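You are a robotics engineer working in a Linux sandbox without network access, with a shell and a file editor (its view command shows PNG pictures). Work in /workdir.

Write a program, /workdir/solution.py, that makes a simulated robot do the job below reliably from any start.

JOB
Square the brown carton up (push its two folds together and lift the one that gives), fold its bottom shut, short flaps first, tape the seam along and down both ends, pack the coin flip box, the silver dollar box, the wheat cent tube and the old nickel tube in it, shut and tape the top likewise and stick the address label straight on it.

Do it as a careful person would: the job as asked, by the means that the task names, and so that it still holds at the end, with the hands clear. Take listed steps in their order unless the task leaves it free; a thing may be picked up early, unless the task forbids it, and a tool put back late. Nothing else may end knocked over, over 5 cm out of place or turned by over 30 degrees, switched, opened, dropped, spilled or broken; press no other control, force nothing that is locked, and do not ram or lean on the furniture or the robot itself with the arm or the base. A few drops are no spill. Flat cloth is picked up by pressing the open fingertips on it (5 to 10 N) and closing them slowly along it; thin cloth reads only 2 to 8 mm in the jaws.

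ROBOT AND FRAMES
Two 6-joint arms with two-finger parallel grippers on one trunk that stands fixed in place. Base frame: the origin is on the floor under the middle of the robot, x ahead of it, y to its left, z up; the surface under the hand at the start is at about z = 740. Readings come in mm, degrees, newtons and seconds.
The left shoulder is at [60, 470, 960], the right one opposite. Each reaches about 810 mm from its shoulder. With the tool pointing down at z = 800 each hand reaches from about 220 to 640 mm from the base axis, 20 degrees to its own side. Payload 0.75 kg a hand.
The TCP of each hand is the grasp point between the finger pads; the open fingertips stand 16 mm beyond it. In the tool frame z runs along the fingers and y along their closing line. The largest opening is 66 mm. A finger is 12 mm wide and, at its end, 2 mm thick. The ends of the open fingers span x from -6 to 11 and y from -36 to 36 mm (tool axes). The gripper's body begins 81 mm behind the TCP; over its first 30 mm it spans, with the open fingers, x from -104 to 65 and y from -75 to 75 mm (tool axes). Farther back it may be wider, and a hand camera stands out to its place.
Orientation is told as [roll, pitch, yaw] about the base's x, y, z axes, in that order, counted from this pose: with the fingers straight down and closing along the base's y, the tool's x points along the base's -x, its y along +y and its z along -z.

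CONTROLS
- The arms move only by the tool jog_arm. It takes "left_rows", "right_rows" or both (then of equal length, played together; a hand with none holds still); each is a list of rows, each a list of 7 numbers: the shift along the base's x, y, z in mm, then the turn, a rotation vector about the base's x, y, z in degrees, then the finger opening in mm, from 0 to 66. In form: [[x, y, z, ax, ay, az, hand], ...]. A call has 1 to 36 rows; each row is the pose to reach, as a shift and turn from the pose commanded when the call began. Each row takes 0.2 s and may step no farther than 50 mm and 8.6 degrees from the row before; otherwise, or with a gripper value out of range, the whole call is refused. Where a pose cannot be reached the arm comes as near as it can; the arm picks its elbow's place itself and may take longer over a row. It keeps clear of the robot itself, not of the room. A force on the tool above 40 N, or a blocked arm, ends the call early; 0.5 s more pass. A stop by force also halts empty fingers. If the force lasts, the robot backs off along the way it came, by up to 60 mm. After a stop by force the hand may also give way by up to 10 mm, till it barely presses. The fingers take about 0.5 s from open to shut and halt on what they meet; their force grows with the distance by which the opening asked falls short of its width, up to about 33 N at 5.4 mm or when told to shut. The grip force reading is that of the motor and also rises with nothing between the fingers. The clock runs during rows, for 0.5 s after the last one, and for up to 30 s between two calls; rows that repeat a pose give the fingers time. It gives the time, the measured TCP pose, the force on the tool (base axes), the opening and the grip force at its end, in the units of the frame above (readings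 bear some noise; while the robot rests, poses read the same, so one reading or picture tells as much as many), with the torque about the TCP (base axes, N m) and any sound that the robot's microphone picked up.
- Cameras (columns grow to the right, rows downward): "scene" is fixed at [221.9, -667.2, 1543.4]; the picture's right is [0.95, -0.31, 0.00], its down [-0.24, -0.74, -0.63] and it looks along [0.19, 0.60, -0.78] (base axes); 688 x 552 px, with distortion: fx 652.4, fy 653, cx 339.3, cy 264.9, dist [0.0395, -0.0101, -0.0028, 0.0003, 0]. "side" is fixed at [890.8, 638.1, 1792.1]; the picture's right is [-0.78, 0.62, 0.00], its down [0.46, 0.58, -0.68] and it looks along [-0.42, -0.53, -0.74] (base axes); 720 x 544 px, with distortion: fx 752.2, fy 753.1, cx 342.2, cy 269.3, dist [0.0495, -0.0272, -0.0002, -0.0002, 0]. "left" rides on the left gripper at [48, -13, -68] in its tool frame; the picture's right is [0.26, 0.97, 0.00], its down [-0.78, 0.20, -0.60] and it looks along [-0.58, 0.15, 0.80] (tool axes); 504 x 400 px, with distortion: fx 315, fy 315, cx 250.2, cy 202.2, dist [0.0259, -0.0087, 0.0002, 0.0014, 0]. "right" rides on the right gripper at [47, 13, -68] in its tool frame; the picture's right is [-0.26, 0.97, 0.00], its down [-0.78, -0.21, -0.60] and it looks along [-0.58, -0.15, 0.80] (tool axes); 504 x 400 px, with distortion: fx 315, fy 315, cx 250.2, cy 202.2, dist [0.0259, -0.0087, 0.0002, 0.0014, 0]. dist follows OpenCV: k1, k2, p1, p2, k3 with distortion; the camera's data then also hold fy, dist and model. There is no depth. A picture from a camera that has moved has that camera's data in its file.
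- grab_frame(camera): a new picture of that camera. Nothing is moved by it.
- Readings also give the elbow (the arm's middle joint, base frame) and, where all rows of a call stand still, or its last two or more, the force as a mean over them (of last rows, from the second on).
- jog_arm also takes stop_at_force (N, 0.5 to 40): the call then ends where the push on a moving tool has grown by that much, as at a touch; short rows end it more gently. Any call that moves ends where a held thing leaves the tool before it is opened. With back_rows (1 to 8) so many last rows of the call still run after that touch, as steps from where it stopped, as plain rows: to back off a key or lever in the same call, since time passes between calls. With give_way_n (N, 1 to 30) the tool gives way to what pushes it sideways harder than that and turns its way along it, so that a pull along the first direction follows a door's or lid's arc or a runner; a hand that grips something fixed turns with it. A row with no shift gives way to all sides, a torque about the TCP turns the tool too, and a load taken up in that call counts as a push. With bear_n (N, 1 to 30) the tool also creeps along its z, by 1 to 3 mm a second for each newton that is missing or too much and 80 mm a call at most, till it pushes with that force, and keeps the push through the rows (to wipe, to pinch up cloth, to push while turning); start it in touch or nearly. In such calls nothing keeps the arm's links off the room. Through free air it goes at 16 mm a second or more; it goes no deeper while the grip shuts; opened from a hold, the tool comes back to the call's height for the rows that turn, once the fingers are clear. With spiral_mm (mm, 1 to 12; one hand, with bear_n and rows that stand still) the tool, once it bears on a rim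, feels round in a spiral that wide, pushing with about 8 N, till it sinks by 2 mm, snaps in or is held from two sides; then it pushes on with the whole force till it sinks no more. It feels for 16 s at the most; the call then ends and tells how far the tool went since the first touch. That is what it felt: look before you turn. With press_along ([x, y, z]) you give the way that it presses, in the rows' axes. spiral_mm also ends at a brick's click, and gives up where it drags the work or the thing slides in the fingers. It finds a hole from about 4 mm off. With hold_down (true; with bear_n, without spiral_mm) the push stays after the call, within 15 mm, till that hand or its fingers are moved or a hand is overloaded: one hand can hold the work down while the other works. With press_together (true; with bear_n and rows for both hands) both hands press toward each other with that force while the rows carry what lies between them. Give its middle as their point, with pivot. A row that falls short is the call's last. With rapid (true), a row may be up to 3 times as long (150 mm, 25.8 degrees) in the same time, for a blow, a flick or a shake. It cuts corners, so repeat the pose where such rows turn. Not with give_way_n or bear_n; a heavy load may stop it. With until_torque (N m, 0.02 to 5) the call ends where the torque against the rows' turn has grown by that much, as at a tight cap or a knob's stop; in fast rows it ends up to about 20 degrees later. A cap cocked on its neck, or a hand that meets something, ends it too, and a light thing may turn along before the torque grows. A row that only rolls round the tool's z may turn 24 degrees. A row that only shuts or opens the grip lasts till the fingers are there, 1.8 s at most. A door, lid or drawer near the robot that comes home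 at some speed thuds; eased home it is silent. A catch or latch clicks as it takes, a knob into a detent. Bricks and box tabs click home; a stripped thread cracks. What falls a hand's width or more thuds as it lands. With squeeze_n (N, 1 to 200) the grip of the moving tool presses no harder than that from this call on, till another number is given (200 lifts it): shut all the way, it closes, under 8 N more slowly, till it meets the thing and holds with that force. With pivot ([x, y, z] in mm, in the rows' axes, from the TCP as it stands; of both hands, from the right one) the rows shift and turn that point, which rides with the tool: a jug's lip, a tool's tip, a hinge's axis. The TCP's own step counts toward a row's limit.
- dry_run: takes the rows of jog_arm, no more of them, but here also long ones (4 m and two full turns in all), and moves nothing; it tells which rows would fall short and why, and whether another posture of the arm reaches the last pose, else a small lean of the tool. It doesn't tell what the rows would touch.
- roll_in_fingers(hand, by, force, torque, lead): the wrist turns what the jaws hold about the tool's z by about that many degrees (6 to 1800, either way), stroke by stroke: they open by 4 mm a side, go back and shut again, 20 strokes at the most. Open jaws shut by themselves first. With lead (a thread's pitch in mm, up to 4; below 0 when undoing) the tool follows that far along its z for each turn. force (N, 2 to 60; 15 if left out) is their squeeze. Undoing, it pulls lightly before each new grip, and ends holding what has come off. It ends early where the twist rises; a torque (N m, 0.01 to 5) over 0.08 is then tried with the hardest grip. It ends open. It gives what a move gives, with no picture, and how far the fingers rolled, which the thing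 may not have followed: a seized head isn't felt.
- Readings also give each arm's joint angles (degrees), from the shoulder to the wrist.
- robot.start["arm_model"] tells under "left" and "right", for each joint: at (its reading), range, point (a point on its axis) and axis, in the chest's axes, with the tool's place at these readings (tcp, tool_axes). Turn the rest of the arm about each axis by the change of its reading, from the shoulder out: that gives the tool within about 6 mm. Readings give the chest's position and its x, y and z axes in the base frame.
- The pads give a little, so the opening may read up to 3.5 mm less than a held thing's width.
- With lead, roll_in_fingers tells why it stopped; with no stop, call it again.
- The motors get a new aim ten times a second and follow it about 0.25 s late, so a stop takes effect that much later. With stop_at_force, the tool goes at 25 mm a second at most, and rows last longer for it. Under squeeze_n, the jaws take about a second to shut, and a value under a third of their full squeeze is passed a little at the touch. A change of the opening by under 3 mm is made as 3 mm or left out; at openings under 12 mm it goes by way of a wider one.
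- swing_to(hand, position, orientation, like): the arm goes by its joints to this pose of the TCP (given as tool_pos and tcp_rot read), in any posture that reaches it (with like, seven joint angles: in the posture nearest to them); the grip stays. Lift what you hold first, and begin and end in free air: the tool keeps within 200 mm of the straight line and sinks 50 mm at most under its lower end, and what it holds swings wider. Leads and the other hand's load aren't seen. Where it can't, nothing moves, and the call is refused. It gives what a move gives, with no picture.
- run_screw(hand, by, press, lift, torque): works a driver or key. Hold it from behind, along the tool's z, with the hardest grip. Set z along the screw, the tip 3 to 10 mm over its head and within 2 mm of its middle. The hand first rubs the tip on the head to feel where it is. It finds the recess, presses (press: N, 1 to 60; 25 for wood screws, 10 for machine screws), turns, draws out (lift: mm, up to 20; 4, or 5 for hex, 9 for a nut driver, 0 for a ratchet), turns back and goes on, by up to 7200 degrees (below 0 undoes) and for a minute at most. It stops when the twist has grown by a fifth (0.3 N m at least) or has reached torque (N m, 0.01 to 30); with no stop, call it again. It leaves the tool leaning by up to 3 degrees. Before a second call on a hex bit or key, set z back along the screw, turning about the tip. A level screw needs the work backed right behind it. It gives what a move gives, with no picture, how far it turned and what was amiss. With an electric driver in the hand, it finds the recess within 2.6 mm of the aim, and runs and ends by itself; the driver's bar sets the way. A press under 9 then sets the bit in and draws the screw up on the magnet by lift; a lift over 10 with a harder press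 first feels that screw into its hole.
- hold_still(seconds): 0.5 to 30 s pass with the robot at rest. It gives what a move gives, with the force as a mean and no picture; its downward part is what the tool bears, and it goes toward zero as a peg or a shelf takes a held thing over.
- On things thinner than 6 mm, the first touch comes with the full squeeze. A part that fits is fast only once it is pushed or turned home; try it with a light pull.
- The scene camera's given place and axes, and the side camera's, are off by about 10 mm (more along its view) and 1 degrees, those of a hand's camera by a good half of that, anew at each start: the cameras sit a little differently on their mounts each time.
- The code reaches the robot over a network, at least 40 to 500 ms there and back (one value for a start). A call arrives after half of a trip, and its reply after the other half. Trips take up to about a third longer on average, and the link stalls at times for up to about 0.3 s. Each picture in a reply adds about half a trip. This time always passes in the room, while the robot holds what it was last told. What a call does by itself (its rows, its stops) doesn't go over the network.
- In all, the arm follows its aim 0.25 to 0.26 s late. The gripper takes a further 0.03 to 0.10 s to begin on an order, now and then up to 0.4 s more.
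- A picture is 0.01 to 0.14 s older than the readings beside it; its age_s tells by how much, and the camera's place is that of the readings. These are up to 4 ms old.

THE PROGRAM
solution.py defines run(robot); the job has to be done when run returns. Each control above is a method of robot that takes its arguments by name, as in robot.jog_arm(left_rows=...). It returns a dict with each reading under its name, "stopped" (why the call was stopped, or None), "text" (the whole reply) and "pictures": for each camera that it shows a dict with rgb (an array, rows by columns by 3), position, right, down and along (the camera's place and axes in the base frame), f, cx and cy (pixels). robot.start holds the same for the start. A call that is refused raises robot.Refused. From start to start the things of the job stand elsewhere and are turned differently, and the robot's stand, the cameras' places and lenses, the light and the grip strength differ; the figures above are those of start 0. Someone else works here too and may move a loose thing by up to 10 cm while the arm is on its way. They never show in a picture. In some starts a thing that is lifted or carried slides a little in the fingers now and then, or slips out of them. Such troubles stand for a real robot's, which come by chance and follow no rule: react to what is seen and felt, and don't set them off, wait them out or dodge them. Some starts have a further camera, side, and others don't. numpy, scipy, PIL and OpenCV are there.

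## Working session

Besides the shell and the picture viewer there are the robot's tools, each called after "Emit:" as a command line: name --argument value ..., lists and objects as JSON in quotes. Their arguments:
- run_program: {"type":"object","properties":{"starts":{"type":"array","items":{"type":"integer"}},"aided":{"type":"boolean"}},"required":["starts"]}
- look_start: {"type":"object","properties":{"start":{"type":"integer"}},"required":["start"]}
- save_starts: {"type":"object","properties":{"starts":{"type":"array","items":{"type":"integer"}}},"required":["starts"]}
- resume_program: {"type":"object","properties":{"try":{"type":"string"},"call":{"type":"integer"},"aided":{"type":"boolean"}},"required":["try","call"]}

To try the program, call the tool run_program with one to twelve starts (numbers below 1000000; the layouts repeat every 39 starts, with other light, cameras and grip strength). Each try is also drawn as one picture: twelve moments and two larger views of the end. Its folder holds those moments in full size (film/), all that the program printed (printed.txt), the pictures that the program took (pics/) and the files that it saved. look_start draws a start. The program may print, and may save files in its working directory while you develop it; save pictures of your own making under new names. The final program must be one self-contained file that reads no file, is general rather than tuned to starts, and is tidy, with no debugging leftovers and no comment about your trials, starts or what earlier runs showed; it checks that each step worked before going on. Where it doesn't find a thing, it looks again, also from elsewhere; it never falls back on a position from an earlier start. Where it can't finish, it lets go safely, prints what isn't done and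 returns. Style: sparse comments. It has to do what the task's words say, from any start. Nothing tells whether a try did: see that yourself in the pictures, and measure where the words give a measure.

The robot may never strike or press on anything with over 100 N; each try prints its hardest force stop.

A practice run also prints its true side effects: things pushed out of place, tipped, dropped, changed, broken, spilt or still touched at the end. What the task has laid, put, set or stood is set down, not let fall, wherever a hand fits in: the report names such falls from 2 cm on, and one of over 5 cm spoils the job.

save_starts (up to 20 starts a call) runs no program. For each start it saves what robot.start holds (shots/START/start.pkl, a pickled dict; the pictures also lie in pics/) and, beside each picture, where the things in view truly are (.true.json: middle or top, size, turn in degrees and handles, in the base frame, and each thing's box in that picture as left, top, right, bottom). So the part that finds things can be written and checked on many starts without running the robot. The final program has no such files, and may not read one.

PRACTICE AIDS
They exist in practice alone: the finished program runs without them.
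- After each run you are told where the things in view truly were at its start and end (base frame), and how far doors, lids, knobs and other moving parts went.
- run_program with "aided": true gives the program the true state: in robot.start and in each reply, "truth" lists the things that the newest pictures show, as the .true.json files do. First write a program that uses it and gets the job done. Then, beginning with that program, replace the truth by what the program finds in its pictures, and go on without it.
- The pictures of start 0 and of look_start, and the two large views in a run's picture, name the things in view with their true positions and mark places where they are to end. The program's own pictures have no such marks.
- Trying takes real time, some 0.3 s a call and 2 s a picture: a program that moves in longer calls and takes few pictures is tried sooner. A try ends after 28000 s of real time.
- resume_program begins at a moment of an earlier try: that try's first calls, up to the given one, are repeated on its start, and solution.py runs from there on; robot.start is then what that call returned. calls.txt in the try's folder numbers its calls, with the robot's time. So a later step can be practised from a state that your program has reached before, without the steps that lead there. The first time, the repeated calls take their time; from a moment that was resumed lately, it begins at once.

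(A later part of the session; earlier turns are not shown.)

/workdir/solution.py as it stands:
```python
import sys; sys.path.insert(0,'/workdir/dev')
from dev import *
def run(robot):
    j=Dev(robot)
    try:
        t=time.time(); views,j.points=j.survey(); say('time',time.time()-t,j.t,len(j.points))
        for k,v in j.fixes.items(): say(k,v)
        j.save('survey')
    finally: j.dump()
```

```bash
cd /workdir; cat dev/fold.py dev/gun.py; grep -n CAL dev/bot.py | head -3; cat dev/bot.py
```

```text
from bot import *
TIP=V(-5,0,16)
END={'left':1,'right':-1}
def boxframe(b):
    if os.getcwd()=="/tmp": return V(410,-150,912),hd(120),88
    b.look('side','scene'); t=b.truth['brown carton']; e=hd(t['yaw']); f=V(*t['centre']); 
    th=[180-b.truth[n]['now'] if 'back' in n else b.truth[n]['now'] for n in b.seen if n.endswith('wall')][0]
    C=f+75*hd(t['yaw']+th); C[2]=f[2]+48
    return C,e,th
def out(C,e,h): return e*END[h]
def corner(C,e,h,s,T=0,tilt=45,back=0,r=45,inn=30):
    """pinch pose on the long flap at side s (+1: left of e) at the hand's end"""
    o=e*END[h]; m=np.cross(Z,e)*s; f=Z*np.cos(T*D)-m*np.sin(T*D)
    z=-o*np.sin(tilt*D)-f*np.cos(tilt*D); R=frame(z,np.cross(f,-o))
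    return C+75*m+(110-inn)*o+r*f-back*z,R
def pushpose(C,e,h,T,r=48,tilt=45,lat=0,M=.42,n=None):
    o=e*END[h]; n=-o if n is None else n; H=C+110*o-4*Z+lat*np.cross(Z,n); f=lambda T:Z*np.cos(T*D)+n*np.sin(T*D)
    R=frame(-o*np.sin(tilt*D)-Z*np.cos(tilt*D),np.cross(Z,-o))
    return H+r*f(T)-1.75*f(T+90)-R@TIP,R,0,np.clip(T/20,0,1)*M*1000/r*f(T+90)
def fold(b,name,sg,Tsw=45,Tend=115,M=420,r=60,watch=True,hz=.15,lat=0):
    b.pic('side'); t=b.truth['brown carton '+name+' flap']; H=V(*t['pivot']); n=unit(np.cross(t['axis'],Z)); n=n*np.sign(n@(b.C-H)); T0=t['now']
    def e(T): return Z*np.cos(T*D)+n*np.sin(T*D)
    def pin(T,r,w=0,f=V(0,0,0)): return (H+r*e(T),frame(-e(T),sg*e(T+90)),w,f)
    far=-pin(0,0)[1][:,0]; H=H+lat*far
    def F(T): h=hz*np.cos(T*D); return M/(r-16)*(h*n-Z)/(np.sin(T*D)+h*np.cos(T*D))
    def tip(T,tl,w,ln=0):
        R=rmat(ln*np.cross(far,Z))@frame(-e(tl),sg*e(tl+90)); p=H+(r-16)*e(T)-1.75*e(T+90)
        return (p-R@V(0,-sg*w/2,16),R,w,F(T))
    g,G=b.goal('right'); p,R=pin(T0,100)[:2]; top=H[2]+115
    b.jmove('right',ik('right',V(*(.5*(g+p))[:2],top),R)); b.path({'right':[(p,R,30),pin(T0,r,30)]},still=1); b.grip('right',0)
    def rep(T):
        if watch: b.show(['right'],f'T{T}'); b.look('side')
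    Ts=np.linspace(T0,Tsw,int((Tsw-T0)/4)+2)[1:]
    b.path({'right':[pin(t,r,0,-3*Z+(F(Tsw)+3*Z)*np.clip((t-Tsw+20)/20,0,1)) for t in Ts]},still=2); rep(Tsw)
    b.path({'right':[tip(Tsw+2*i,Tsw-2*i,w) for i,w in((1,13),(2,16),(3,20))]},still=2); rep(Tsw+6)
    b.path({'right':[tip(Tsw+6+3*i,Tsw-6-5*i,w) for i,w in((1,25),(2,30),(3,35),(4,40))]},still=2); rep(Tsw+18)
    Ts=np.arange(Tsw+23,90,5)
    b.path({'right':[tip(T,max(0,Tsw-30-4*i),44,2*i) for i,T in enumerate(Ts)]},still=2); rep(Ts[-1])
    b.path({'right':[tip(T,0,44,10) for T in np.linspace(Ts[-1],Tend,6)[1:]]},still=2); rep(Tend)
    p,R=tip(Tend-25,0,44,10)[:2]
    b.path({'right':[(p,R,44),(p+85*Z,R,44)]},step=12); b.look('side')
def crease(b,name,sg,lat=15,hold=8):
    b.pic('side'); t=b.truth['brown carton '+name+' flap']; H=V(*t['pivot']); n=unit(np.cross(t['axis'],Z)); n=n*np.sign(n@(b.C-H))
    R=frame(-Z,sg*n); far=-R[:,0]; H=H+lat*far; R=rmat(10*np.cross(far,Z))@R
    def P(x,z,w,f=0): return (H+x*n+z*Z-16*R[:,2],R,w,-f*Z)
    g=b.goal('right')[0]; b.path({'right':[(V(*g[:2],H[2]+110),b.goal('right')[1],60),P(10,94,60),P(10,25,60),P(10,-5,60,3),P(10,-28,60,6)]},step=15,still=1); b.show(['right']); b.look('side')
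    b.path({'right':[P(8,-28,w,6) for w in(50,40,32,26,20)]},still=2,squeeze_n=12); b.show(['right']); b.look('side')
    b.call('hold_still',seconds=hold)
    b.path({'right':[P(8,-28,50,4),P(8,0,50,0),P(8,94,50)]},step=15,squeeze_n=200); b.look('side')
def longs(b,C,e,tilt=55,M=300):
    m=np.cross(Z,e); k=dict(tilt=tilt,r=62,inn=30); h='left'
    p,R=corner(C,e,h,-1,back=70,**k); b.jmove(h,ik(h,p+20*Z,R)); b.path({h:[(p,R,30),(*corner(C,e,h,-1,**k),30)]},still=1); b.grip(h,0); say('pinch',b.last[h+'_width'])
    Hd=corner(C,e,h,-1,**k)
    RR=frame(-m*np.sin(25*D)-Z*np.cos(25*D),np.cross(Z,-m)); f=lambda T:Z*np.cos(T*D)-m*np.sin(T*D)
    def push(T,r=55,a=-25): return (C+75*m+a*e+r*f(T)-1.75*f(T+90)-RR@TIP,RR,0,np.clip(T/20,0,1)*M/r*f(T+90))
    b.grip('right',0); b.jmove('right',ik('right',push(-20)[0]+60*Z,RR)); b.path({'right':[push(-20)]})
    for Ts in(range(-10,31,5),range(35,61,5),range(65,91,5)):
        P=[push(T,a=-25-max(0,T-40)*.6) for T in Ts]
        b.path({'right':P,h:[(*Hd,0,-x[3]*V(1,1,0)-3*Z) for x in P]},still=2); b.show(['right',h]); b.look('side')
    g=lambda T:Z*np.cos(T*D)+m*np.sin(T*D); rt=62-16*np.cos(tilt*D)-7*np.sin(tilt*D); at=80-16*np.sin(tilt*D)+7*np.cos(tilt*D)
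    def F(T): return -M/rt/np.sin(T*D)*Z
    def tip(T,tl,w):
        R=corner(C,e,h,-1,tl,**k)[1]; sg=np.sign(R[:,1]@g(tl+90))
        return (C-75*m+at*e+rt*g(T)-1.75*g(T+90)-R@V(7,-sg*w/2,16),R,w,F(T))
    Tsw=45
    b.path({h:[(*corner(C,e,h,-1,t,**k),0,-3*Z+(F(Tsw)+3*Z)*np.clip((t-Tsw+20)/20,0,1)) for t in range(5,Tsw+1,5)]},still=2); b.show([h]); b.look('side')
    b.path({h:[tip(Tsw+2*i,Tsw-3*i,w) for i,w in((1,13),(2,18),(3,24),(4,30),(5,36),(6,42),(7,48))]},still=2); b.show([h]); b.look('side')
    b.path({h:[tip(60+5*i,max(0,20-4*i),50) for i in range(7)]},still=2); b.show([h]); b.look('side')
    p,R=tip(90,0,50)[:2]; b.path({h:[(p,R,50,-16*Z)]},still=1); b.rel('right',(0,0,100)); b.show([h]); b.look('side')
def longR(b,C,e,M=450,r=62,Tsw=32,a=-35,sg=1):
    m=np.cross(Z,e); H=C+75*m+a*e; n=-m
    def f(T): return Z*np.cos(T*D)+n*np.sin(T*D)
    def pin(T,r,w=0,F=V(0,0,0)): return (H+r*f(T),frame(-f(T),sg*f(T+90)),w,F)
    def F(T): h=.15*np.cos(T*D); return M/(r-16)*(h*n-Z)/(np.sin(T*D)+h*np.cos(T*D))
    def tip(T,tl,w):
        R=frame(-f(tl),sg*f(tl+90)); return (H+(r-16)*f(T)-1.75*f(T+90)-R@V(0,-sg*w/2,16),R,w,F(T))
    def rep(T): b.show(['right'],f'T{T}'); b.look('side')
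    p,R=pin(0,105)[:2]; say(ik('right',p,R),ik('right',*pin(Tsw,r)[:2])); b.jmove('right',ik('right',p+20*Z,R)); b.path({'right':[(p,R,30),pin(0,r,30)]},still=1); b.grip('right',0)
    for T in(8,16,24,32):
        b.path({'right':[pin(t,r,0,-4*Z+(F(Tsw)+4*Z)*np.clip((t-Tsw+20)/20,0,1)) for t in(T-4,T)]},still=2); rep(T); say(round(b.last['right_torque']@e,2))
    b.path({'right':[tip(Tsw+3*i,Tsw-2*i,w) for i,w in((1,13),(2,16),(3,20))]},still=2); rep(Tsw+9)
    b.path({'right':[tip(Tsw+9+5*i,Tsw-6-4*i,w) for i,w in((1,25),(2,30),(3,35),(4,40))]},still=2); rep(Tsw+29)
    b.path({'right':[tip(T,max(0,8-2*i),40) for i,T in enumerate(range(65,91,5))]+[tip(90,0,16)]},still=2); rep(90)
def longL(b,C,e,tilt=55,M=400):
    m=np.cross(Z,e); k=dict(tilt=tilt,r=62,inn=35); h='left'
    p,R=corner(C,e,h,-1,back=70,**k); b.jmove(h,ik(h,p+20*Z,R)); b.path({h:[(p,R,30),(*corner(C,e,h,-1,**k),30)]},still=1); b.grip(h,0); say('pinch',b.last[h+'_width'])
    g=lambda T:Z*np.cos(T*D)+m*np.sin(T*D); rt=62-16*np.cos(tilt*D)-7*np.sin(tilt*D); at=75-16*np.sin(tilt*D)+7*np.cos(tilt*D)
    def F(T): return -M/rt/np.sin(T*D)*Z
    def tip(T,tl,w):
        R=corner(C,e,h,-1,tl,**k)[1]; sg=np.sign(R[:,1]@g(tl+90))
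        return (C-75*m+at*e+rt*g(T)-1.75*g(T+90)-R@V(7,-sg*w/2,16),R,w,F(T))
    Tsw=55
    b.path({h:[(*corner(C,e,h,-1,t,**k),0,-3*Z+(F(Tsw)+3*Z)*np.clip((t-Tsw+20)/20,0,1)) for t in range(5,Tsw+1,5)]},still=2); b.show([h]); b.look('side')
    b.path({h:[tip(Tsw+1*i,Tsw-5*i,w) for i,w in((1,13),(2,18),(3,24),(4,30),(5,36),(6,42),(7,48))]},still=2); b.show([h]); b.look('side')
    b.path({h:[tip(65+5*i,max(0,15-4*i),50) for i in range(6)]},still=2); b.show([h]); b.look('side')
    p,R=tip(90,0,50)[:2]; b.path({h:[(p,R,50,-18*Z)]},still=1); b.rel('right',(0,0,100)); b.show([h]); b.look('side')
def long1(b,C,e,tilt=50,M=400,Tsw=50):
    m=np.cross(Z,e); k=dict(tilt=tilt,r=60,inn=30); h='left'
    p,R=corner(C,e,h,1,back=70,**k); b.jmove(h,ik(h,p+20*Z,R)); b.path({h:[(p,R,30),(*corner(C,e,h,1,**k),30)]},still=1); b.grip(h,0); say('pinch',b.last[h+'_width'])
    b.path({h:[(*corner(C,e,h,1,t,**k),0,-5*Z) for t in range(5,Tsw+1,5)]},still=2); b.show([h]); b.look('side')
    RR=frame(-m*np.sin(20*D)-Z*np.cos(20*D),np.cross(Z,-m)); f=lambda T:Z*np.cos(T*D)-m*np.sin(T*D)
    def push(T,k=1,r=50,a=-45): return (C+75*m+a*e+r*f(T)-1.75*f(T+90)-RR@TIP,RR,0,-k*M/r/np.sin(T*D)*Z)
    b.grip('right',0); b.jmove('right',ik('right',push(Tsw)[0]+90*Z,RR)); b.path({'right':[push(Tsw-10,0),push(Tsw,.5),push(Tsw+2)]},still=2); b.show(['right']); b.look('side')
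    b.path({h:[(*corner(C,e,h,1,Tsw,**k),25)]*3+[(*corner(C,e,h,1,Tsw,back=70,**k),25)]}); b.look('side')
    b.path({'right':[push(T) for T in range(Tsw+5,91,5)]},still=2); b.show(['right']); b.look('side')
from bot import *
GT=lean(0,0,180); GP=V(58,2,2); ROLLER=V(233,-31.5,0); NEG=V(0,0,0,0,-1,0)
def gunpose(roller,az,al,f=V(0,0,0)):
    n=-hd(az); s=hd(az+90); u=s*np.cos(al*D)+Z*np.sin(al*D); G=np.stack([u,np.cross(n,u),n],1)
    d=G@(ROLLER-GP)
    return roller-d,G@GT,0,np.r_[f+2.5*Z,np.cross(d,f)+np.cross(G@V(45,17,0),2.5*Z)]
5:CAL={0:([.13,-.04,-.11,-.96,-.54,2.08],[-1.22,.25,-.06,2.27,.86,-.79]),18:([.45,-.14,.39,-.52,-.25,-2.01],[-.29,-.04,.11,1.63,-1.12,.69]),1:([-1.19,-.22,-.23,2.93,-.33,-1.68],[-1.69,.09,-.32,3.77,1.66,-.55])}
13:        s.off=dict(zip(SIDE,map(np.array,CAL[cal]))) if cal is not None else {h:np.zeros(6) for h in SIDE}
import pickle,os,sys
from kin import *
np.set_printoptions(precision=1,suppress=True,linewidth=160)
SOFT=V(.13,.13,.1,.65,.42,1.8); KF=V(.76,.21,.21,.9,.43,2.); STICK=V(.07,.14,.1,.12,.14,.18)
CAL={0:([.13,-.04,-.11,-.96,-.54,2.08],[-1.22,.25,-.06,2.27,.86,-.79]),18:([.45,-.14,.39,-.52,-.25,-2.01],[-.29,-.04,.11,1.63,-1.12,.69]),1:([-1.19,-.22,-.23,2.93,-.33,-1.68],[-1.69,.09,-.32,3.77,1.66,-.55])}
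OUT=open('out.txt','a',buffering=1)
def say(*a): print(*a,file=OUT)
def six(f): return np.r_[f,0,0,0] if len(f)==3 else np.array(f,float)
class Bot:
    dec=0
    def __init__(s,robot,cal=None):
        s.r=robot; s.last=robot.start; s.n=0; s.log=[]; s.verbose=True; s.truth={}
        s.off=dict(zip(SIDE,map(np.array,CAL[cal]))) if cal is not None else {h:np.zeros(6) for h in SIDE}
        s.qc={h:s.qread(h) for h in SIDE}; s.qd={h:s.qc[h]+s.off[h] for h in SIDE}; s.dir={h:np.zeros(6) for h in SIDE}; s.w={h:66. for h in SIDE}
        for t in robot.start.get('truth',[]): s.truth[t['name']]=t
    def save(s,name):
        pickle.dump({k:v for k,v in s.__dict__.items() if k not in('r','log')},open(f'/workdir/dev/st_{name}.pkl','wb')); print('SAVED',name,'call',s.n)
    def load(s,name): s.__dict__.update(pickle.load(open(f'/workdir/dev/st_{name}.pkl','rb')))
    def qread(s,h):
        q=joints(h,s.last[h+'_joint angles']); f=ik(h,np.array(s.last[h+'_tool_pos']),rpy(s.last[h+'_tcp_rot']),q)
        return f if f is not None and abs(f-q).max()<.4 else q
    def q(s,h): return s.qread(h)+s.off[h]
    def pose(s,h): return fk(h,s.q(h))
    def F(s,h): return np.array(s.last.get(h+'_mean force',s.last[h+'_contact_force']))
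    def goal(s,h): return fk(h,s.qd[h])
    def call(s,name,**k):
        s.n+=1; r=getattr(s.r,name)(**k)
        if 'left_tool_pos' in r: s.last=r
        x=[l for l in r.get('text','').split('\n') if l and not l.startswith(('left_','right_','t:','chest','left joints','right joints','stopped','stops so far','heard'))]
        if x and name!='grab_frame': say(f'#{s.n} TEXT',*x)
        return r
    def show(s,hs,tag=''):
        r=s.last
        for h in hs:
            p,R=s.pose(h); g,G=s.goal(h)
            say(f"#{s.n} t{r['t']} {tag} {h[0]} p{p} e{p-g} re{rvec(R@G.T)} F{np.array(r.get(h+'_mean force',r[h+'_contact_force']))} w{r[h+'_width']} g{r[h+'_finger_force']}",('STOP '+str(r['stopped'])) if r['stopped'] else '')
    def aimq(s,h,q,dirn,f=np.zeros(3)):
        tau=grav(h,q); return q-s.off[h]-SOFT*tau+KF*(jac(h,q).T@six(f)/1000)+dirn*(STICK+.07*abs(tau)*V(0,1,1,0,0,0))
    def path(s,paths,step=25,turn=6,still=0,tag='',**opt):
        m=max(len(v) for v in paths.values()); rows={h:[] for h in paths}
        s.f=getattr(s,'f',{h:np.zeros(3) for h in SIDE}); cur={h:(*s.goal(h),s.w[h],six(s.f[h])) for h in paths}
        for i in range(m):
            nx={}
            for h,v in paths.items():
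                t=v[min(i,len(v)-1)]; nx[h]=(np.array(t[0],float),t[1],t[2] if len(t)>2 else cur[h][2],six(t[3]) if len(t)>3 else np.zeros(6))
            n=max(max(1,int(np.ceil(np.linalg.norm(nx[h][0]-cur[h][0])/step-1e-6)),int(np.ceil(np.linalg.norm(rvec(nx[h][1]@cur[h][1].T))/turn-1e-6)),int(np.ceil(np.linalg.norm((nx[h][3]-cur[h][3])[:3])/3))) for h in paths)
            for h in paths:
                a,b=cur[h],nx[h]; rv=rvec(b[1]@a[1].T)
                rows[h]+=[(a[0]+(b[0]-a[0])*k/n,rmat(rv*k/n)@a[1],b[2],a[3]+(b[3]-a[3])*k/n) for k in range(1,n+1)]
            cur=nx
        plan={}
        for h in rows:
            rows[h]+=[rows[h][-1]]*still
            q=s.qd[h]; d=s.dir[h]; plan[h]=[]
            for p,R,w,f in rows[h]:
                q2=ik(h,p,R,q)
                if margin(q2)<0: raise RuntimeError(f'unreachable {h} {p} {torpy(R)} {q2}')
                d=np.clip(d+(q2-q)/.15,-1,1); q=q2; plan[h].append((q,d,s.aimq(h,q,d,f),w,f))
        return s.play(plan,tag,**opt)
    def jmove(s,h,*qs,step=35,turn=7,tag='jm',still=0):
        q=s.qd[h]; d=s.dir[h]; plan=[]; s.f=getattr(s,'f',{h:np.zeros(3) for h in SIDE})
        for q1 in qs:
            q0=q; P=[fk(h,q0+(q1-q0)*t) for t in np.linspace(0,1,21)]
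            n=int(np.ceil(max(1,abs(q1-q0).max()/turn,20*max(max(np.linalg.norm(a[0]-b[0])/step,np.linalg.norm(rvec(a[1]@b[1].T))/turn) for a,b in zip(P,P[1:])))))
            for k in range(1,n+1):
                q2=q0+(q1-q0)*k/n; d=np.clip(d+(q2-q)/.15,-1,1); q=q2; plan.append((q,d,s.aimq(h,q,d),s.w[h],np.zeros(3)))
        s.play({h:plan+plan[-1:]*still},tag); say('  qerr',s.q(h)-s.qd[h])
    def play(s,plan,tag='',**opt):
        prev={h:s.qc[h] for h in plan}; new={h:[] for h in plan}
        for row in zip(*plan.values()):
            n=1
            for h,x in zip(plan,row):
                (p,R),(p0,R0)=fk(h,x[2]),fk(h,prev[h]); n=max(n,int(np.ceil(max(np.linalg.norm(p-p0)/45,np.linalg.norm(rvec(R@R0.T))/8))))
            for h,x in zip(plan,row):
                new[h]+=[(x[0],x[1],prev[h]+(x[2]-prev[h])*k/n,x[3],x[4]) for k in range(1,n+1)]; prev[h]=x[2]
        plan=new; N=len(list(plan.values())[0])
        for i in range(0,N,36):
            k={}
            for h in plan:
                p0,R0=fk(h,s.qc[h]); k[h+'_rows']=[]
                for q,d,qc,w,f in plan[h][i:i+36]:
                    p,R=fk(h,qc); k[h+'_rows'].append([float(x) for x in(*(p-p0),*rvec(R@R0.T),w)])
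            r=s.call('jog_arm',**k,**opt)
            for h in plan: s.qd[h],s.dir[h],s.qc[h],s.w[h],s.f[h]=plan[h][min(i+35,N-1)]
            if s.verbose: s.show(plan,tag)
            for h in plan: s.log.append(dict(kind='move',h=h,qc=s.qc[h],q=s.qread(h),F=r.get(h+'_mean force',r[h+'_contact_force']),T=r[h+'_torque'],stop=r['stopped']))
            if r['stopped']:
                for h in plan: s.qd[h]=s.q(h); s.dir[h]=np.zeros(6); s.qc[h]=s.qread(h); s.f[h]=np.zeros(3)
                if not opt: raise RuntimeError(r['stopped'])
                break
        return r
    def go(s,h,p=None,R=None,w=None,**k):
        g,G=s.goal(h)
        return s.path({h:[(g if p is None else p,G if R is None else R,s.w[h] if w is None else w)]},**k)
    def rel(s,h,d,**k): return s.go(h,s.goal(h)[0]+V(*d),**k)
    def grip(s,h,w,**k): return s.go(h,w=w,still=2,**k)
    def swing(s,h,p,R,br=1):
        q=ik(h,np.array(p,float),R,V(0,0,0,0,br,0))
        if margin(q)<0: raise RuntimeError(f'unreachable {h} {p} {q}')
        d=np.sign(q-s.qd[h]); qc=s.aimq(h,q,d); p,R=fk(h,qc)
        s.call('swing_to',hand=h,position=[float(x) for x in p],orientation=[float(x) for x in torpy(R)],like=like(h,qc))
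        s.qd[h],s.dir[h],s.qc[h]=q,d,qc
        if s.verbose: s.show([h],'swing')
    def swingq(s,h,q):
        d=np.sign(q-s.qd[h]); qc=s.aimq(h,q,d); p,R=fk(h,qc)
        s.call('swing_to',hand=h,position=[float(x) for x in p],orientation=[float(x) for x in torpy(R)],like=like(h,qc))
        s.qd[h],s.dir[h],s.qc[h]=q,d,qc
    def settle(s,h,tol=1.5,n=3):
        for i in range(n):
            e=s.qd[h]-s.q(h); p,R=s.pose(h); g,G=s.goal(h); say('settle',p-g,rvec(R@G.T),e)
            if np.linalg.norm(p-g)<tol and np.linalg.norm(rvec(R@G.T))<1: break
            qc=s.qc[h]+e*.9; v=s.verbose; s.verbose=False
            s.play({h:[(s.qd[h],s.dir[h],qc,s.w[h],s.f[h])]*2}); s.verbose=v
    def pic(s,c):
        r=s.call('grab_frame',camera=c); p=r['pictures'][c]
        for t in r.get('truth',[]): s.truth[t['name']]=t
        s.seen=[t['name'] for t in r.get('truth',[])]
        s.log.append(dict(kind='pic',n=s.n,cam=c,pic=p,q={h:s.q(h) for h in SIDE},last={k:v for k,v in s.last.items() if k not in('pictures','truth')},truth=r.get('truth')))
        return p
    def look(s,*cams):
        seen=set()
        for c in cams or('side',): s.pic(c); seen|=set(s.seen)
        o=[]
        for n in sorted(seen):
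            t=s.truth[n]
            if 'now' in t: o.append(''.join(x[0] for x in n[13:].split()[:2])+f"={t['now']:.{s.dec}f}")
            elif n in('brown carton','red tape gun'): o.append(f"{n}{[int(x) for x in t['centre']]} y{t['yaw']:.0f} t{t['tilt']}"+(' intool %s %s'%tuple(s.pose('right')[1].T@(np.array(x)-s.pose('right')[0]) for x in(t['handles'][0],t['centre'])) if 'handles' in t else ''))
            elif 'tape' in n: o.append(str(t))
        say(f'#{s.n} LOOK',', '.join(o))
    def dump(s): pickle.dump(s.log,open('log.pkl','wb'))
def frame(z,y):
    z=unit(z); y=unit(y-z*(z@y)); return np.stack([np.cross(y,z),y,z],1)
Z=V(0,0,1)
def low(R,w): return -min((R@V(x,y*(w/2+2),16))[2] for x in(-5,7) for y in(-1,1))
def hd(a): return V(np.cos(a*D),np.sin(a*D),0)
def lean(az,tilt,spin=0): return rz(az)@ry(180-tilt)@rz(spin)
def mount(h):
    s=SIDE[h]; r=unit([.26*s,.97,0]); a=unit([-.58,.15*s,.80]); return V(47.5,-13*s,-68),np.stack([r,unit(np.cross(a,r)),a],1)
def viewpose(h,eye,target,up):
    """tool pose that puts the hand camera at eye, the target in the upper middle of the picture"""
    m,M=mount(h); a=unit(target-eye); r=unit(np.cross(a,up)); C=np.stack([r,np.cross(a,r),a],1)@rx(-12)
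    R=C@M.T; R=Rot.from_matrix(R).as_matrix(); return eye-R@m,R
```

```bash
cd /workdir; for s in 0 1 18; do cat runs/067_start$s/out.txt; done; ls runs/067_start0 runs/067_start0/pics | head -50; cat tools/mont.py tools/lay.py
```

```text
time 124.61182522773743 109.8 957
left [-0.1  0.2 -0.  -1.1 -0.6  2.4  5.  -6.5  0.3 -0.1  0.3  0.4]
right [-1.2  0.1  0.4  2.5  0.7 -0.6  1.2 -2.6  2.2  0.5  0.1 -0. ]
scene [  0.    0.    0.    0.    0.    0.    1.5   3.7 -13.8   0.2   0.8  -0.8]
side [  0.    0.    0.    0.    0.    0.   12.1 -12.5  -9.6   0.2   0.3  -0.1]
SAVED survey call 56 t 109.8
time 119.9112229347229 104.7 999
left [-1.5  0.2 -0.4  2.8 -0.2 -2.  -3.   2.2  2.9 -0.3  0.2 -0.3]
right [ -1.9  -0.2   0.4   4.    1.5  -0.6   4.1   1.7 -11.1   0.1   0.3  -0.1]
scene [  0.    0.    0.    0.    0.    0.  -11.3   6.   -2.5  -0.6  -0.3  -1. ]
side [ 0.   0.   0.   0.   0.   0.  -0.9 -4.1 -7.5 -0.6  0.3 -0.8]
SAVED survey call 56 t 104.7
time 130.89109587669373 126.5 865
left [ 0.4  0.2  0.3 -0.7 -0.3 -2.4  0.3  4.5 -5.3  0.2  1.  -0.4]
right [-0.4  0.3  0.1  1.7 -1.1  0.7 -4.2 -3.5 10.3  0.6 -0.2  0.1]
scene [ 0.   0.   0.   0.   0.   0.  16.2 14.  -4.7 -0.8 -0.5 -0.4]
side [ 0.   0.   0.   0.   0.   0.   0.   1.   1.1 -0.4  0.4 -0.5]
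SAVED survey call 56 t 126.5
runs/067_start0:
calls.txt
film
film.png
log.pkl
out.txt
pics
printed.txt
solution.py
st_survey.pkl

runs/067_start0/pics:
000_left.json
000_left.png
000_right.json
000_right.png
000_scene.json
000_scene.png
000_side.json
000_side.png
007_scene.json
007_scene.png
008_side.json
008_side.png
009_left.json
009_left.png
010_right.json
010_right.png
012_left.json
012_left.png
015_left.json
015_left.png
017_left.json
017_left.png
020_left.json
020_left.png
022_left.json
022_left.png
025_left.json
025_left.png
027_left.json
027_left.png
030_left.json
030_left.png
032_left.json
032_left.png
033_scene.json
033_scene.png
034_side.json
034_side.png
import sys
from PIL import Image, ImageDraw
def mont(files, out, cols=3, scale=1.0, labels=None):
    ims=[Image.open(f).convert('RGB') if isinstance(f,str) else Image.fromarray(f) for f in files]
    w=int(max(i.width for i in ims)*scale); h=int(max(i.height for i in ims)*scale)
    rows=(len(ims)+cols-1)//cols
    M=Image.new('RGB',(w*cols,h*rows))
    for k,i in enumerate(ims):
        i=i.resize((int(i.width*scale),int(i.height*scale)),Image.LANCZOS)
        d=ImageDraw.Draw(i); t=labels[k] if labels else (files[k][-34:] if isinstance(files[k],str) else str(k))
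        d.rectangle([0,0,6*len(t)+4,12],fill=(0,0,0)); d.text((2,0),t,fill=(255,255,0))
        M.paste(i,((k%cols)*w,(k//cols)*h))
    M.save(out,quality=88)
if __name__=='__main__':
    mont(sys.argv[4:],sys.argv[1],int(sys.argv[2]),float(sys.argv[3]))
import json,glob,numpy as np,cv2
def things(s):
    T={}
    for f in glob.glob(f'/workdir/shots/{s}/pics/*.true.json'):
        for t in json.load(open(f))['things']: T[t['name']]=t
    if 'brown carton' not in T and 'brown carton back wall' in T:
        t=T['brown carton back wall']; c=np.array(t['centre']); p=np.array(t['pivot']); a=p-c; a[2]=0; a/=np.linalg.norm(a)
        T['brown carton']=dict(centre=list(c-150*a),yaw=float(np.degrees(np.arctan2(a[1],a[0]))))
    return T
if __name__=='__main__':
    ims=[]
    for s in range(39):
        T=things(s); im=np.full((170,250,3),255,np.uint8); P=lambda p:(int(110-p[1]/6),int(165-(p[0]-0)/6))
        def rect(c,sx,sy,yaw,col):
            a=np.array([np.cos(np.radians(yaw)),np.sin(np.radians(yaw))]); b=np.array([-a[1],a[0]]); c=np.array(c[:2])
            cv2.polylines(im,[np.array([P(c+a*i*sx/2+b*j*sy/2) for i,j in((1,1),(1,-1),(-1,-1),(-1,1))])],True,col,1,cv2.LINE_AA)
        for y in(470,-470): cv2.circle(im,P((60,y)),100,(220,220,220)); cv2.circle(im,P((60,y)),3,(0,0,0))
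        for n,col in(('goods board',(0,140,0)),('label feeder',(0,0,0)),('red tape gun',(0,0,255)),('carton leaflet',(255,0,0))):
            if n in T: t=T[n]; rect(t['centre'],*t['size'][:2],t['yaw'],col)
        t=T['brown carton']; a=np.array([np.cos(np.radians(t['yaw'])),np.sin(np.radians(t['yaw']))]); rect(np.array(t['centre'][:2])+75*a,370,246,t['yaw'],(0,100,180))
        cv2.putText(im,str(s),(2,14),0,.5,(0,0,0)); im[-1]=0; im[:,-1]=0; ims.append(im)
    ims+=[ims[0]*0]*3
    cv2.imwrite('/workdir/v/a.jpg',np.vstack([np.hstack(ims[i:i+6]) for i in range(0,42,6)]))
    print([ (s,things(s)['carton leaflet']['size']) for s in range(39) if 'carton leaflet' in things(s)][:3])
```

```bash
cd /workdir; for r in 027 029 030 038 041 042; do echo "== $r"; cat runs/${r}_start0/solution.py; echo; done
```

```text
== 027
import sys; sys.path.insert(0,'/workdir/dev')
from bot import *
def run(robot):
    b=Bot(robot,0); b.verbose=False
    c=V(442,-169,740); a=hd(-93.6); L=c-110*a; Rf=c+260*a
    def th():
        b.pic('side'); t=b.truth
        return t['brown carton left wall']['now'],t['brown carton']['centre'],t['brown carton']['tilt']
    TIP=V(-5,0,16)
    def tp(p,R,f=V(0,0,0)): return (p-R@TIP,R,0,f)
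    def tip(h): p,R=b.pose(h); return p+R@TIP
    def e(T): return a*np.cos(T*D)+Z*np.sin(T*D)
    RR=lean(86.4,20)
    R0=lean(86.4,0); b.swing('right',Rf+15*a+150*Z,R0); b.path({'right':[(Rf+15*a+30*Z,R0,66),(Rf+15*a+18*Z,R0),(Rf-40*a+18*Z,R0),(Rf-30*a+40*Z,R0)]},step=15,still=1)
    c=V(446,-120,740)-V(10,0,0); L=c-110*a; Rf=c+260*a; RL=lean(-80,18)
    b.swing('left',*tp(L-10*a+120*Z,RL)[:2])
    b.path({'left':[tp(L-8*a+20*Z,RL),tp(L-8*a+5*Z,RL)],'right':[tp(Rf+12*a+20*Z,RR),tp(Rf+12*a+6*Z,RR)]},still=1)
    b.path({'left':[tp(L-8*a+3*Z,RL,-7*Z)],'right':[tp(Rf+12*a+3*Z,RR,-5*Z)]},still=2)
    z0=tip('right')[2]-4.1; gl=b.goal('left'); C=Rf+(z0-740+8)*Z
    b.path({'left':[(*gl,0,-7*Z)],'right':[tp(C+12*a+2*Z,RR),tp(C+4*a,RR),tp(C-10*a,RR,-2*a)]},still=1,step=5); C=tip('right'); B=C-150*e(2)
    b.path({'left':[(*gl,0,10*a-8*Z)],'right':[tp(C,RR,-15*a),tp(B+150*e(12),RR,-15*a)]},still=1,step=8)
    b.path({'left':[(*gl,0,.5*F*a-8*Z) for F in(11,7,4,3)],'right':[tp(B+150*e(T),lean(86.4,20-T/4),-F*a) for T,F in((20,11),(30,7),(45,4),(55,3))]},still=1,step=12); say(th()); b.save('s')
    A=tip('left'); B2=A+220*a
    for ph,ps,tl in((0,55,18),(-6,58,22),(-13,62,27),(-18,72,35),(-20,80,42),(-20,88,48)):
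        A=B2-220*e(ph); C=B+150*e(ps); d=unit(C-A)
        b.path({'left':[tp(A,lean(-85,tl),2.5*d+.4*Z)],'right':[tp(C,lean(86.4,20-ps/3.5),-2.5*d)]},still=1,step=12); say(ps-ph,th(),tip('left')-A,tip('right')-C)
    b.pic('scene'); b.call('hold_still',seconds=2); b.save('t')
    b.path({'left':[tp(B2-220*e(-10),lean(-85,40),2*a),tp(B2-220*e(-2),lean(-85,38),1*a)],'right':[tp(B+150*e(82),lean(86.4,0),-2*a),tp(B+150*e(78),lean(86.4,0),-1*a)]},still=1,step=10); say(th())
    b.path({'left':[tp(B2-235*a+10*Z,lean(-85,38)),tp(B2-260*a+100*Z,lean(-85,38))],'right':[tp(B+150*e(78)+10*a+15*Z,lean(86.4,0)),tp(B+150*e(78)+30*a+50*Z,lean(86.4,0))]},still=1,step=15); say(th())
    b.call('hold_still',seconds=10); say(th()); b.pic('scene'); b.save('c')
    b.dump()

== 029
import sys; sys.path.insert(0,'/workdir/dev')
from bot import *
def run(robot):
    b=Bot(robot,0); b.load('t'); b.last=robot.start; a=hd(-92.5)
    def th():
        b.pic('side'); t=b.truth
        return t['brown carton left wall']['now'],t['brown carton']['centre'],t['brown carton']['tilt']
    TIP=V(-5,0,16)
    def tp(p,R,f=V(0,0,0)): return (p-R@TIP,R,0,f)
    def tip(h): p,R=b.pose(h); return p+R@TIP
    def e(T): return a*np.cos(T*D)+Z*np.sin(T*D)
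    B=tip('right')-150*e(88.5); B2=tip('left')+220*e(-20)
    for ph,ps,tl in((-30,88,50),(-40,88,52),(-50,88,52),(-35,88,50),(-20,86,48),(-10,82,42)):
        A=B2-220*e(ph); C=B+150*e(ps); d=unit(C-A)
        b.path({'left':[tp(A,lean(-85,tl),2.5*d+.4*Z)],'right':[tp(C,lean(86.4,-5),-2.5*d)]},still=1,step=12); say(ps-ph,th(),tip('left')-A,tip('right')-C)
    b.path({'left':[tp(B2-220*e(-2),lean(-85,38),1*a)],'right':[tp(B+150*e(78),lean(86.4,0),-1*a)]},still=1,step=10); say(th())
    b.path({'left':[tp(B2-235*a+10*Z,lean(-85,38)),tp(B2-260*a+100*Z,lean(-85,38))],'right':[tp(B+150*e(78)+10*a+15*Z,lean(86.4,0)),tp(B+150*e(78)+30*a+50*Z,lean(86.4,0))]},still=1,step=15); say(th())
    b.pic('scene'); b.save('c')
    b.dump()

== 030
import sys; sys.path.insert(0,'/workdir/dev')
from bot import *
def run(robot):
    b=Bot(robot,0); b.load('c'); b.last=robot.start; b.verbose=True; a=hd(-92); t=np.cross(Z,a)
    P=V(357,-142,892)-15*t; R=frame(t,-Z)
    say(ik('right',P,R),ik('right',P,frame(t,Z)))
    b.path({'left':[(V(350,300,1050),lean(-40,10))]})
    b.go('right',V(400,-330,1060),w=40); b.jmove('right',ik('right',P-45*t+130*Z,R))
    b.path({'right':[(P-45*t,R,40),(P,R,40)]},still=1); b.look('side'); b.grip('right',0); b.look('side')
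    m=hd(-120); G=V(410,-110,964)+75*m; ax=np.cross(Z,t)
    b.path({'right':[(P+60*Z,R,0,.5*Z)]},step=15); b.look('side')
    b.path({'right':[(P+150*Z+30*t,rmat(45*ax)@R,0,.9*Z),(V(450,-175,1030),rmat(90*ax)@R,0,.9*Z),(G+50*Z,rz(-118)@rmat(90*ax)@R,0,.9*Z)]},step=15,turn=4,still=1); b.look('side')
    b.go('right',G,step=8,still=1); b.look('side'); b.grip('right',40); b.rel('right',(0,0,80)); b.look('side','scene','right')
    for k,v in b.truth.items():
        if 'flap' in k or 'wall' in k: say(k[13:],v['centre'],v['pivot'],v['axis'],v['now'],k in b.seen)
    b.save('d'); b.dump()

== 038
import sys; sys.path.insert(0,'/workdir/dev')
from fold import *
def run(robot):
    b=Bot(robot,0); b.load('g1'); b.last=robot.start; b.verbose=False
    fold(b,'left bottom',1,lat=15)
    fold(b,'right bottom',-1,lat=15)
    b.pic('scene'); b.save('h'); b.dump()

== 041
import sys; sys.path.insert(0,'/workdir/dev')
from fold import *
def run(robot):
    b=Bot(robot,0); b.load('h'); b.last=robot.start; b.verbose=False
    crease(b,'right bottom',-1)
    crease(b,'left bottom',1)
    b.go('right',V(370,-250,1050)); C,e,th=boxframe(b); b.save('i')
    if os.getcwd()=='/tmp': C,e=V(432,-112,912),hd(147)
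    longs(b,C,e); b.pic('scene')
    b.save('j'); b.dump()

== 042
import sys; sys.path.insert(0,'/workdir/dev')
from fold import *
def run(robot):
    b=Bot(robot,0); b.load('i'); b.last=robot.start; b.verbose=False
    C,e=V(432,-106,912),hd(146); m=np.cross(Z,e); G=frame(-Z,m); P=C+75*m+55*Z
    b.path({'right':[(P+70*Z,G,40),(P,G,40)]}); b.grip('right',0)
    C,e=V(425,-160,912),hd(122); m=np.cross(Z,e); G2=frame(-Z,m); P2=C+75*m+55*Z
    b.path({'right':[(P+10*Z,G,0,.9*Z),(P2+10*Z,G2,0,.9*Z),(P2,G2,0)]},step=10,turn=4,still=1); b.grip('right',40); b.path({'right':[(P2+80*Z,G2),(V(340,-300,1060),G2)]})
    if os.getcwd()!='/tmp': C,e,th=boxframe(b)
    long1(b,C,e)
    if os.getcwd()!='/tmp': C,e,th=boxframe(b)
    longL(b,C,e,tilt=50); b.pic('scene')
    b.save('j'); b.dump()
```

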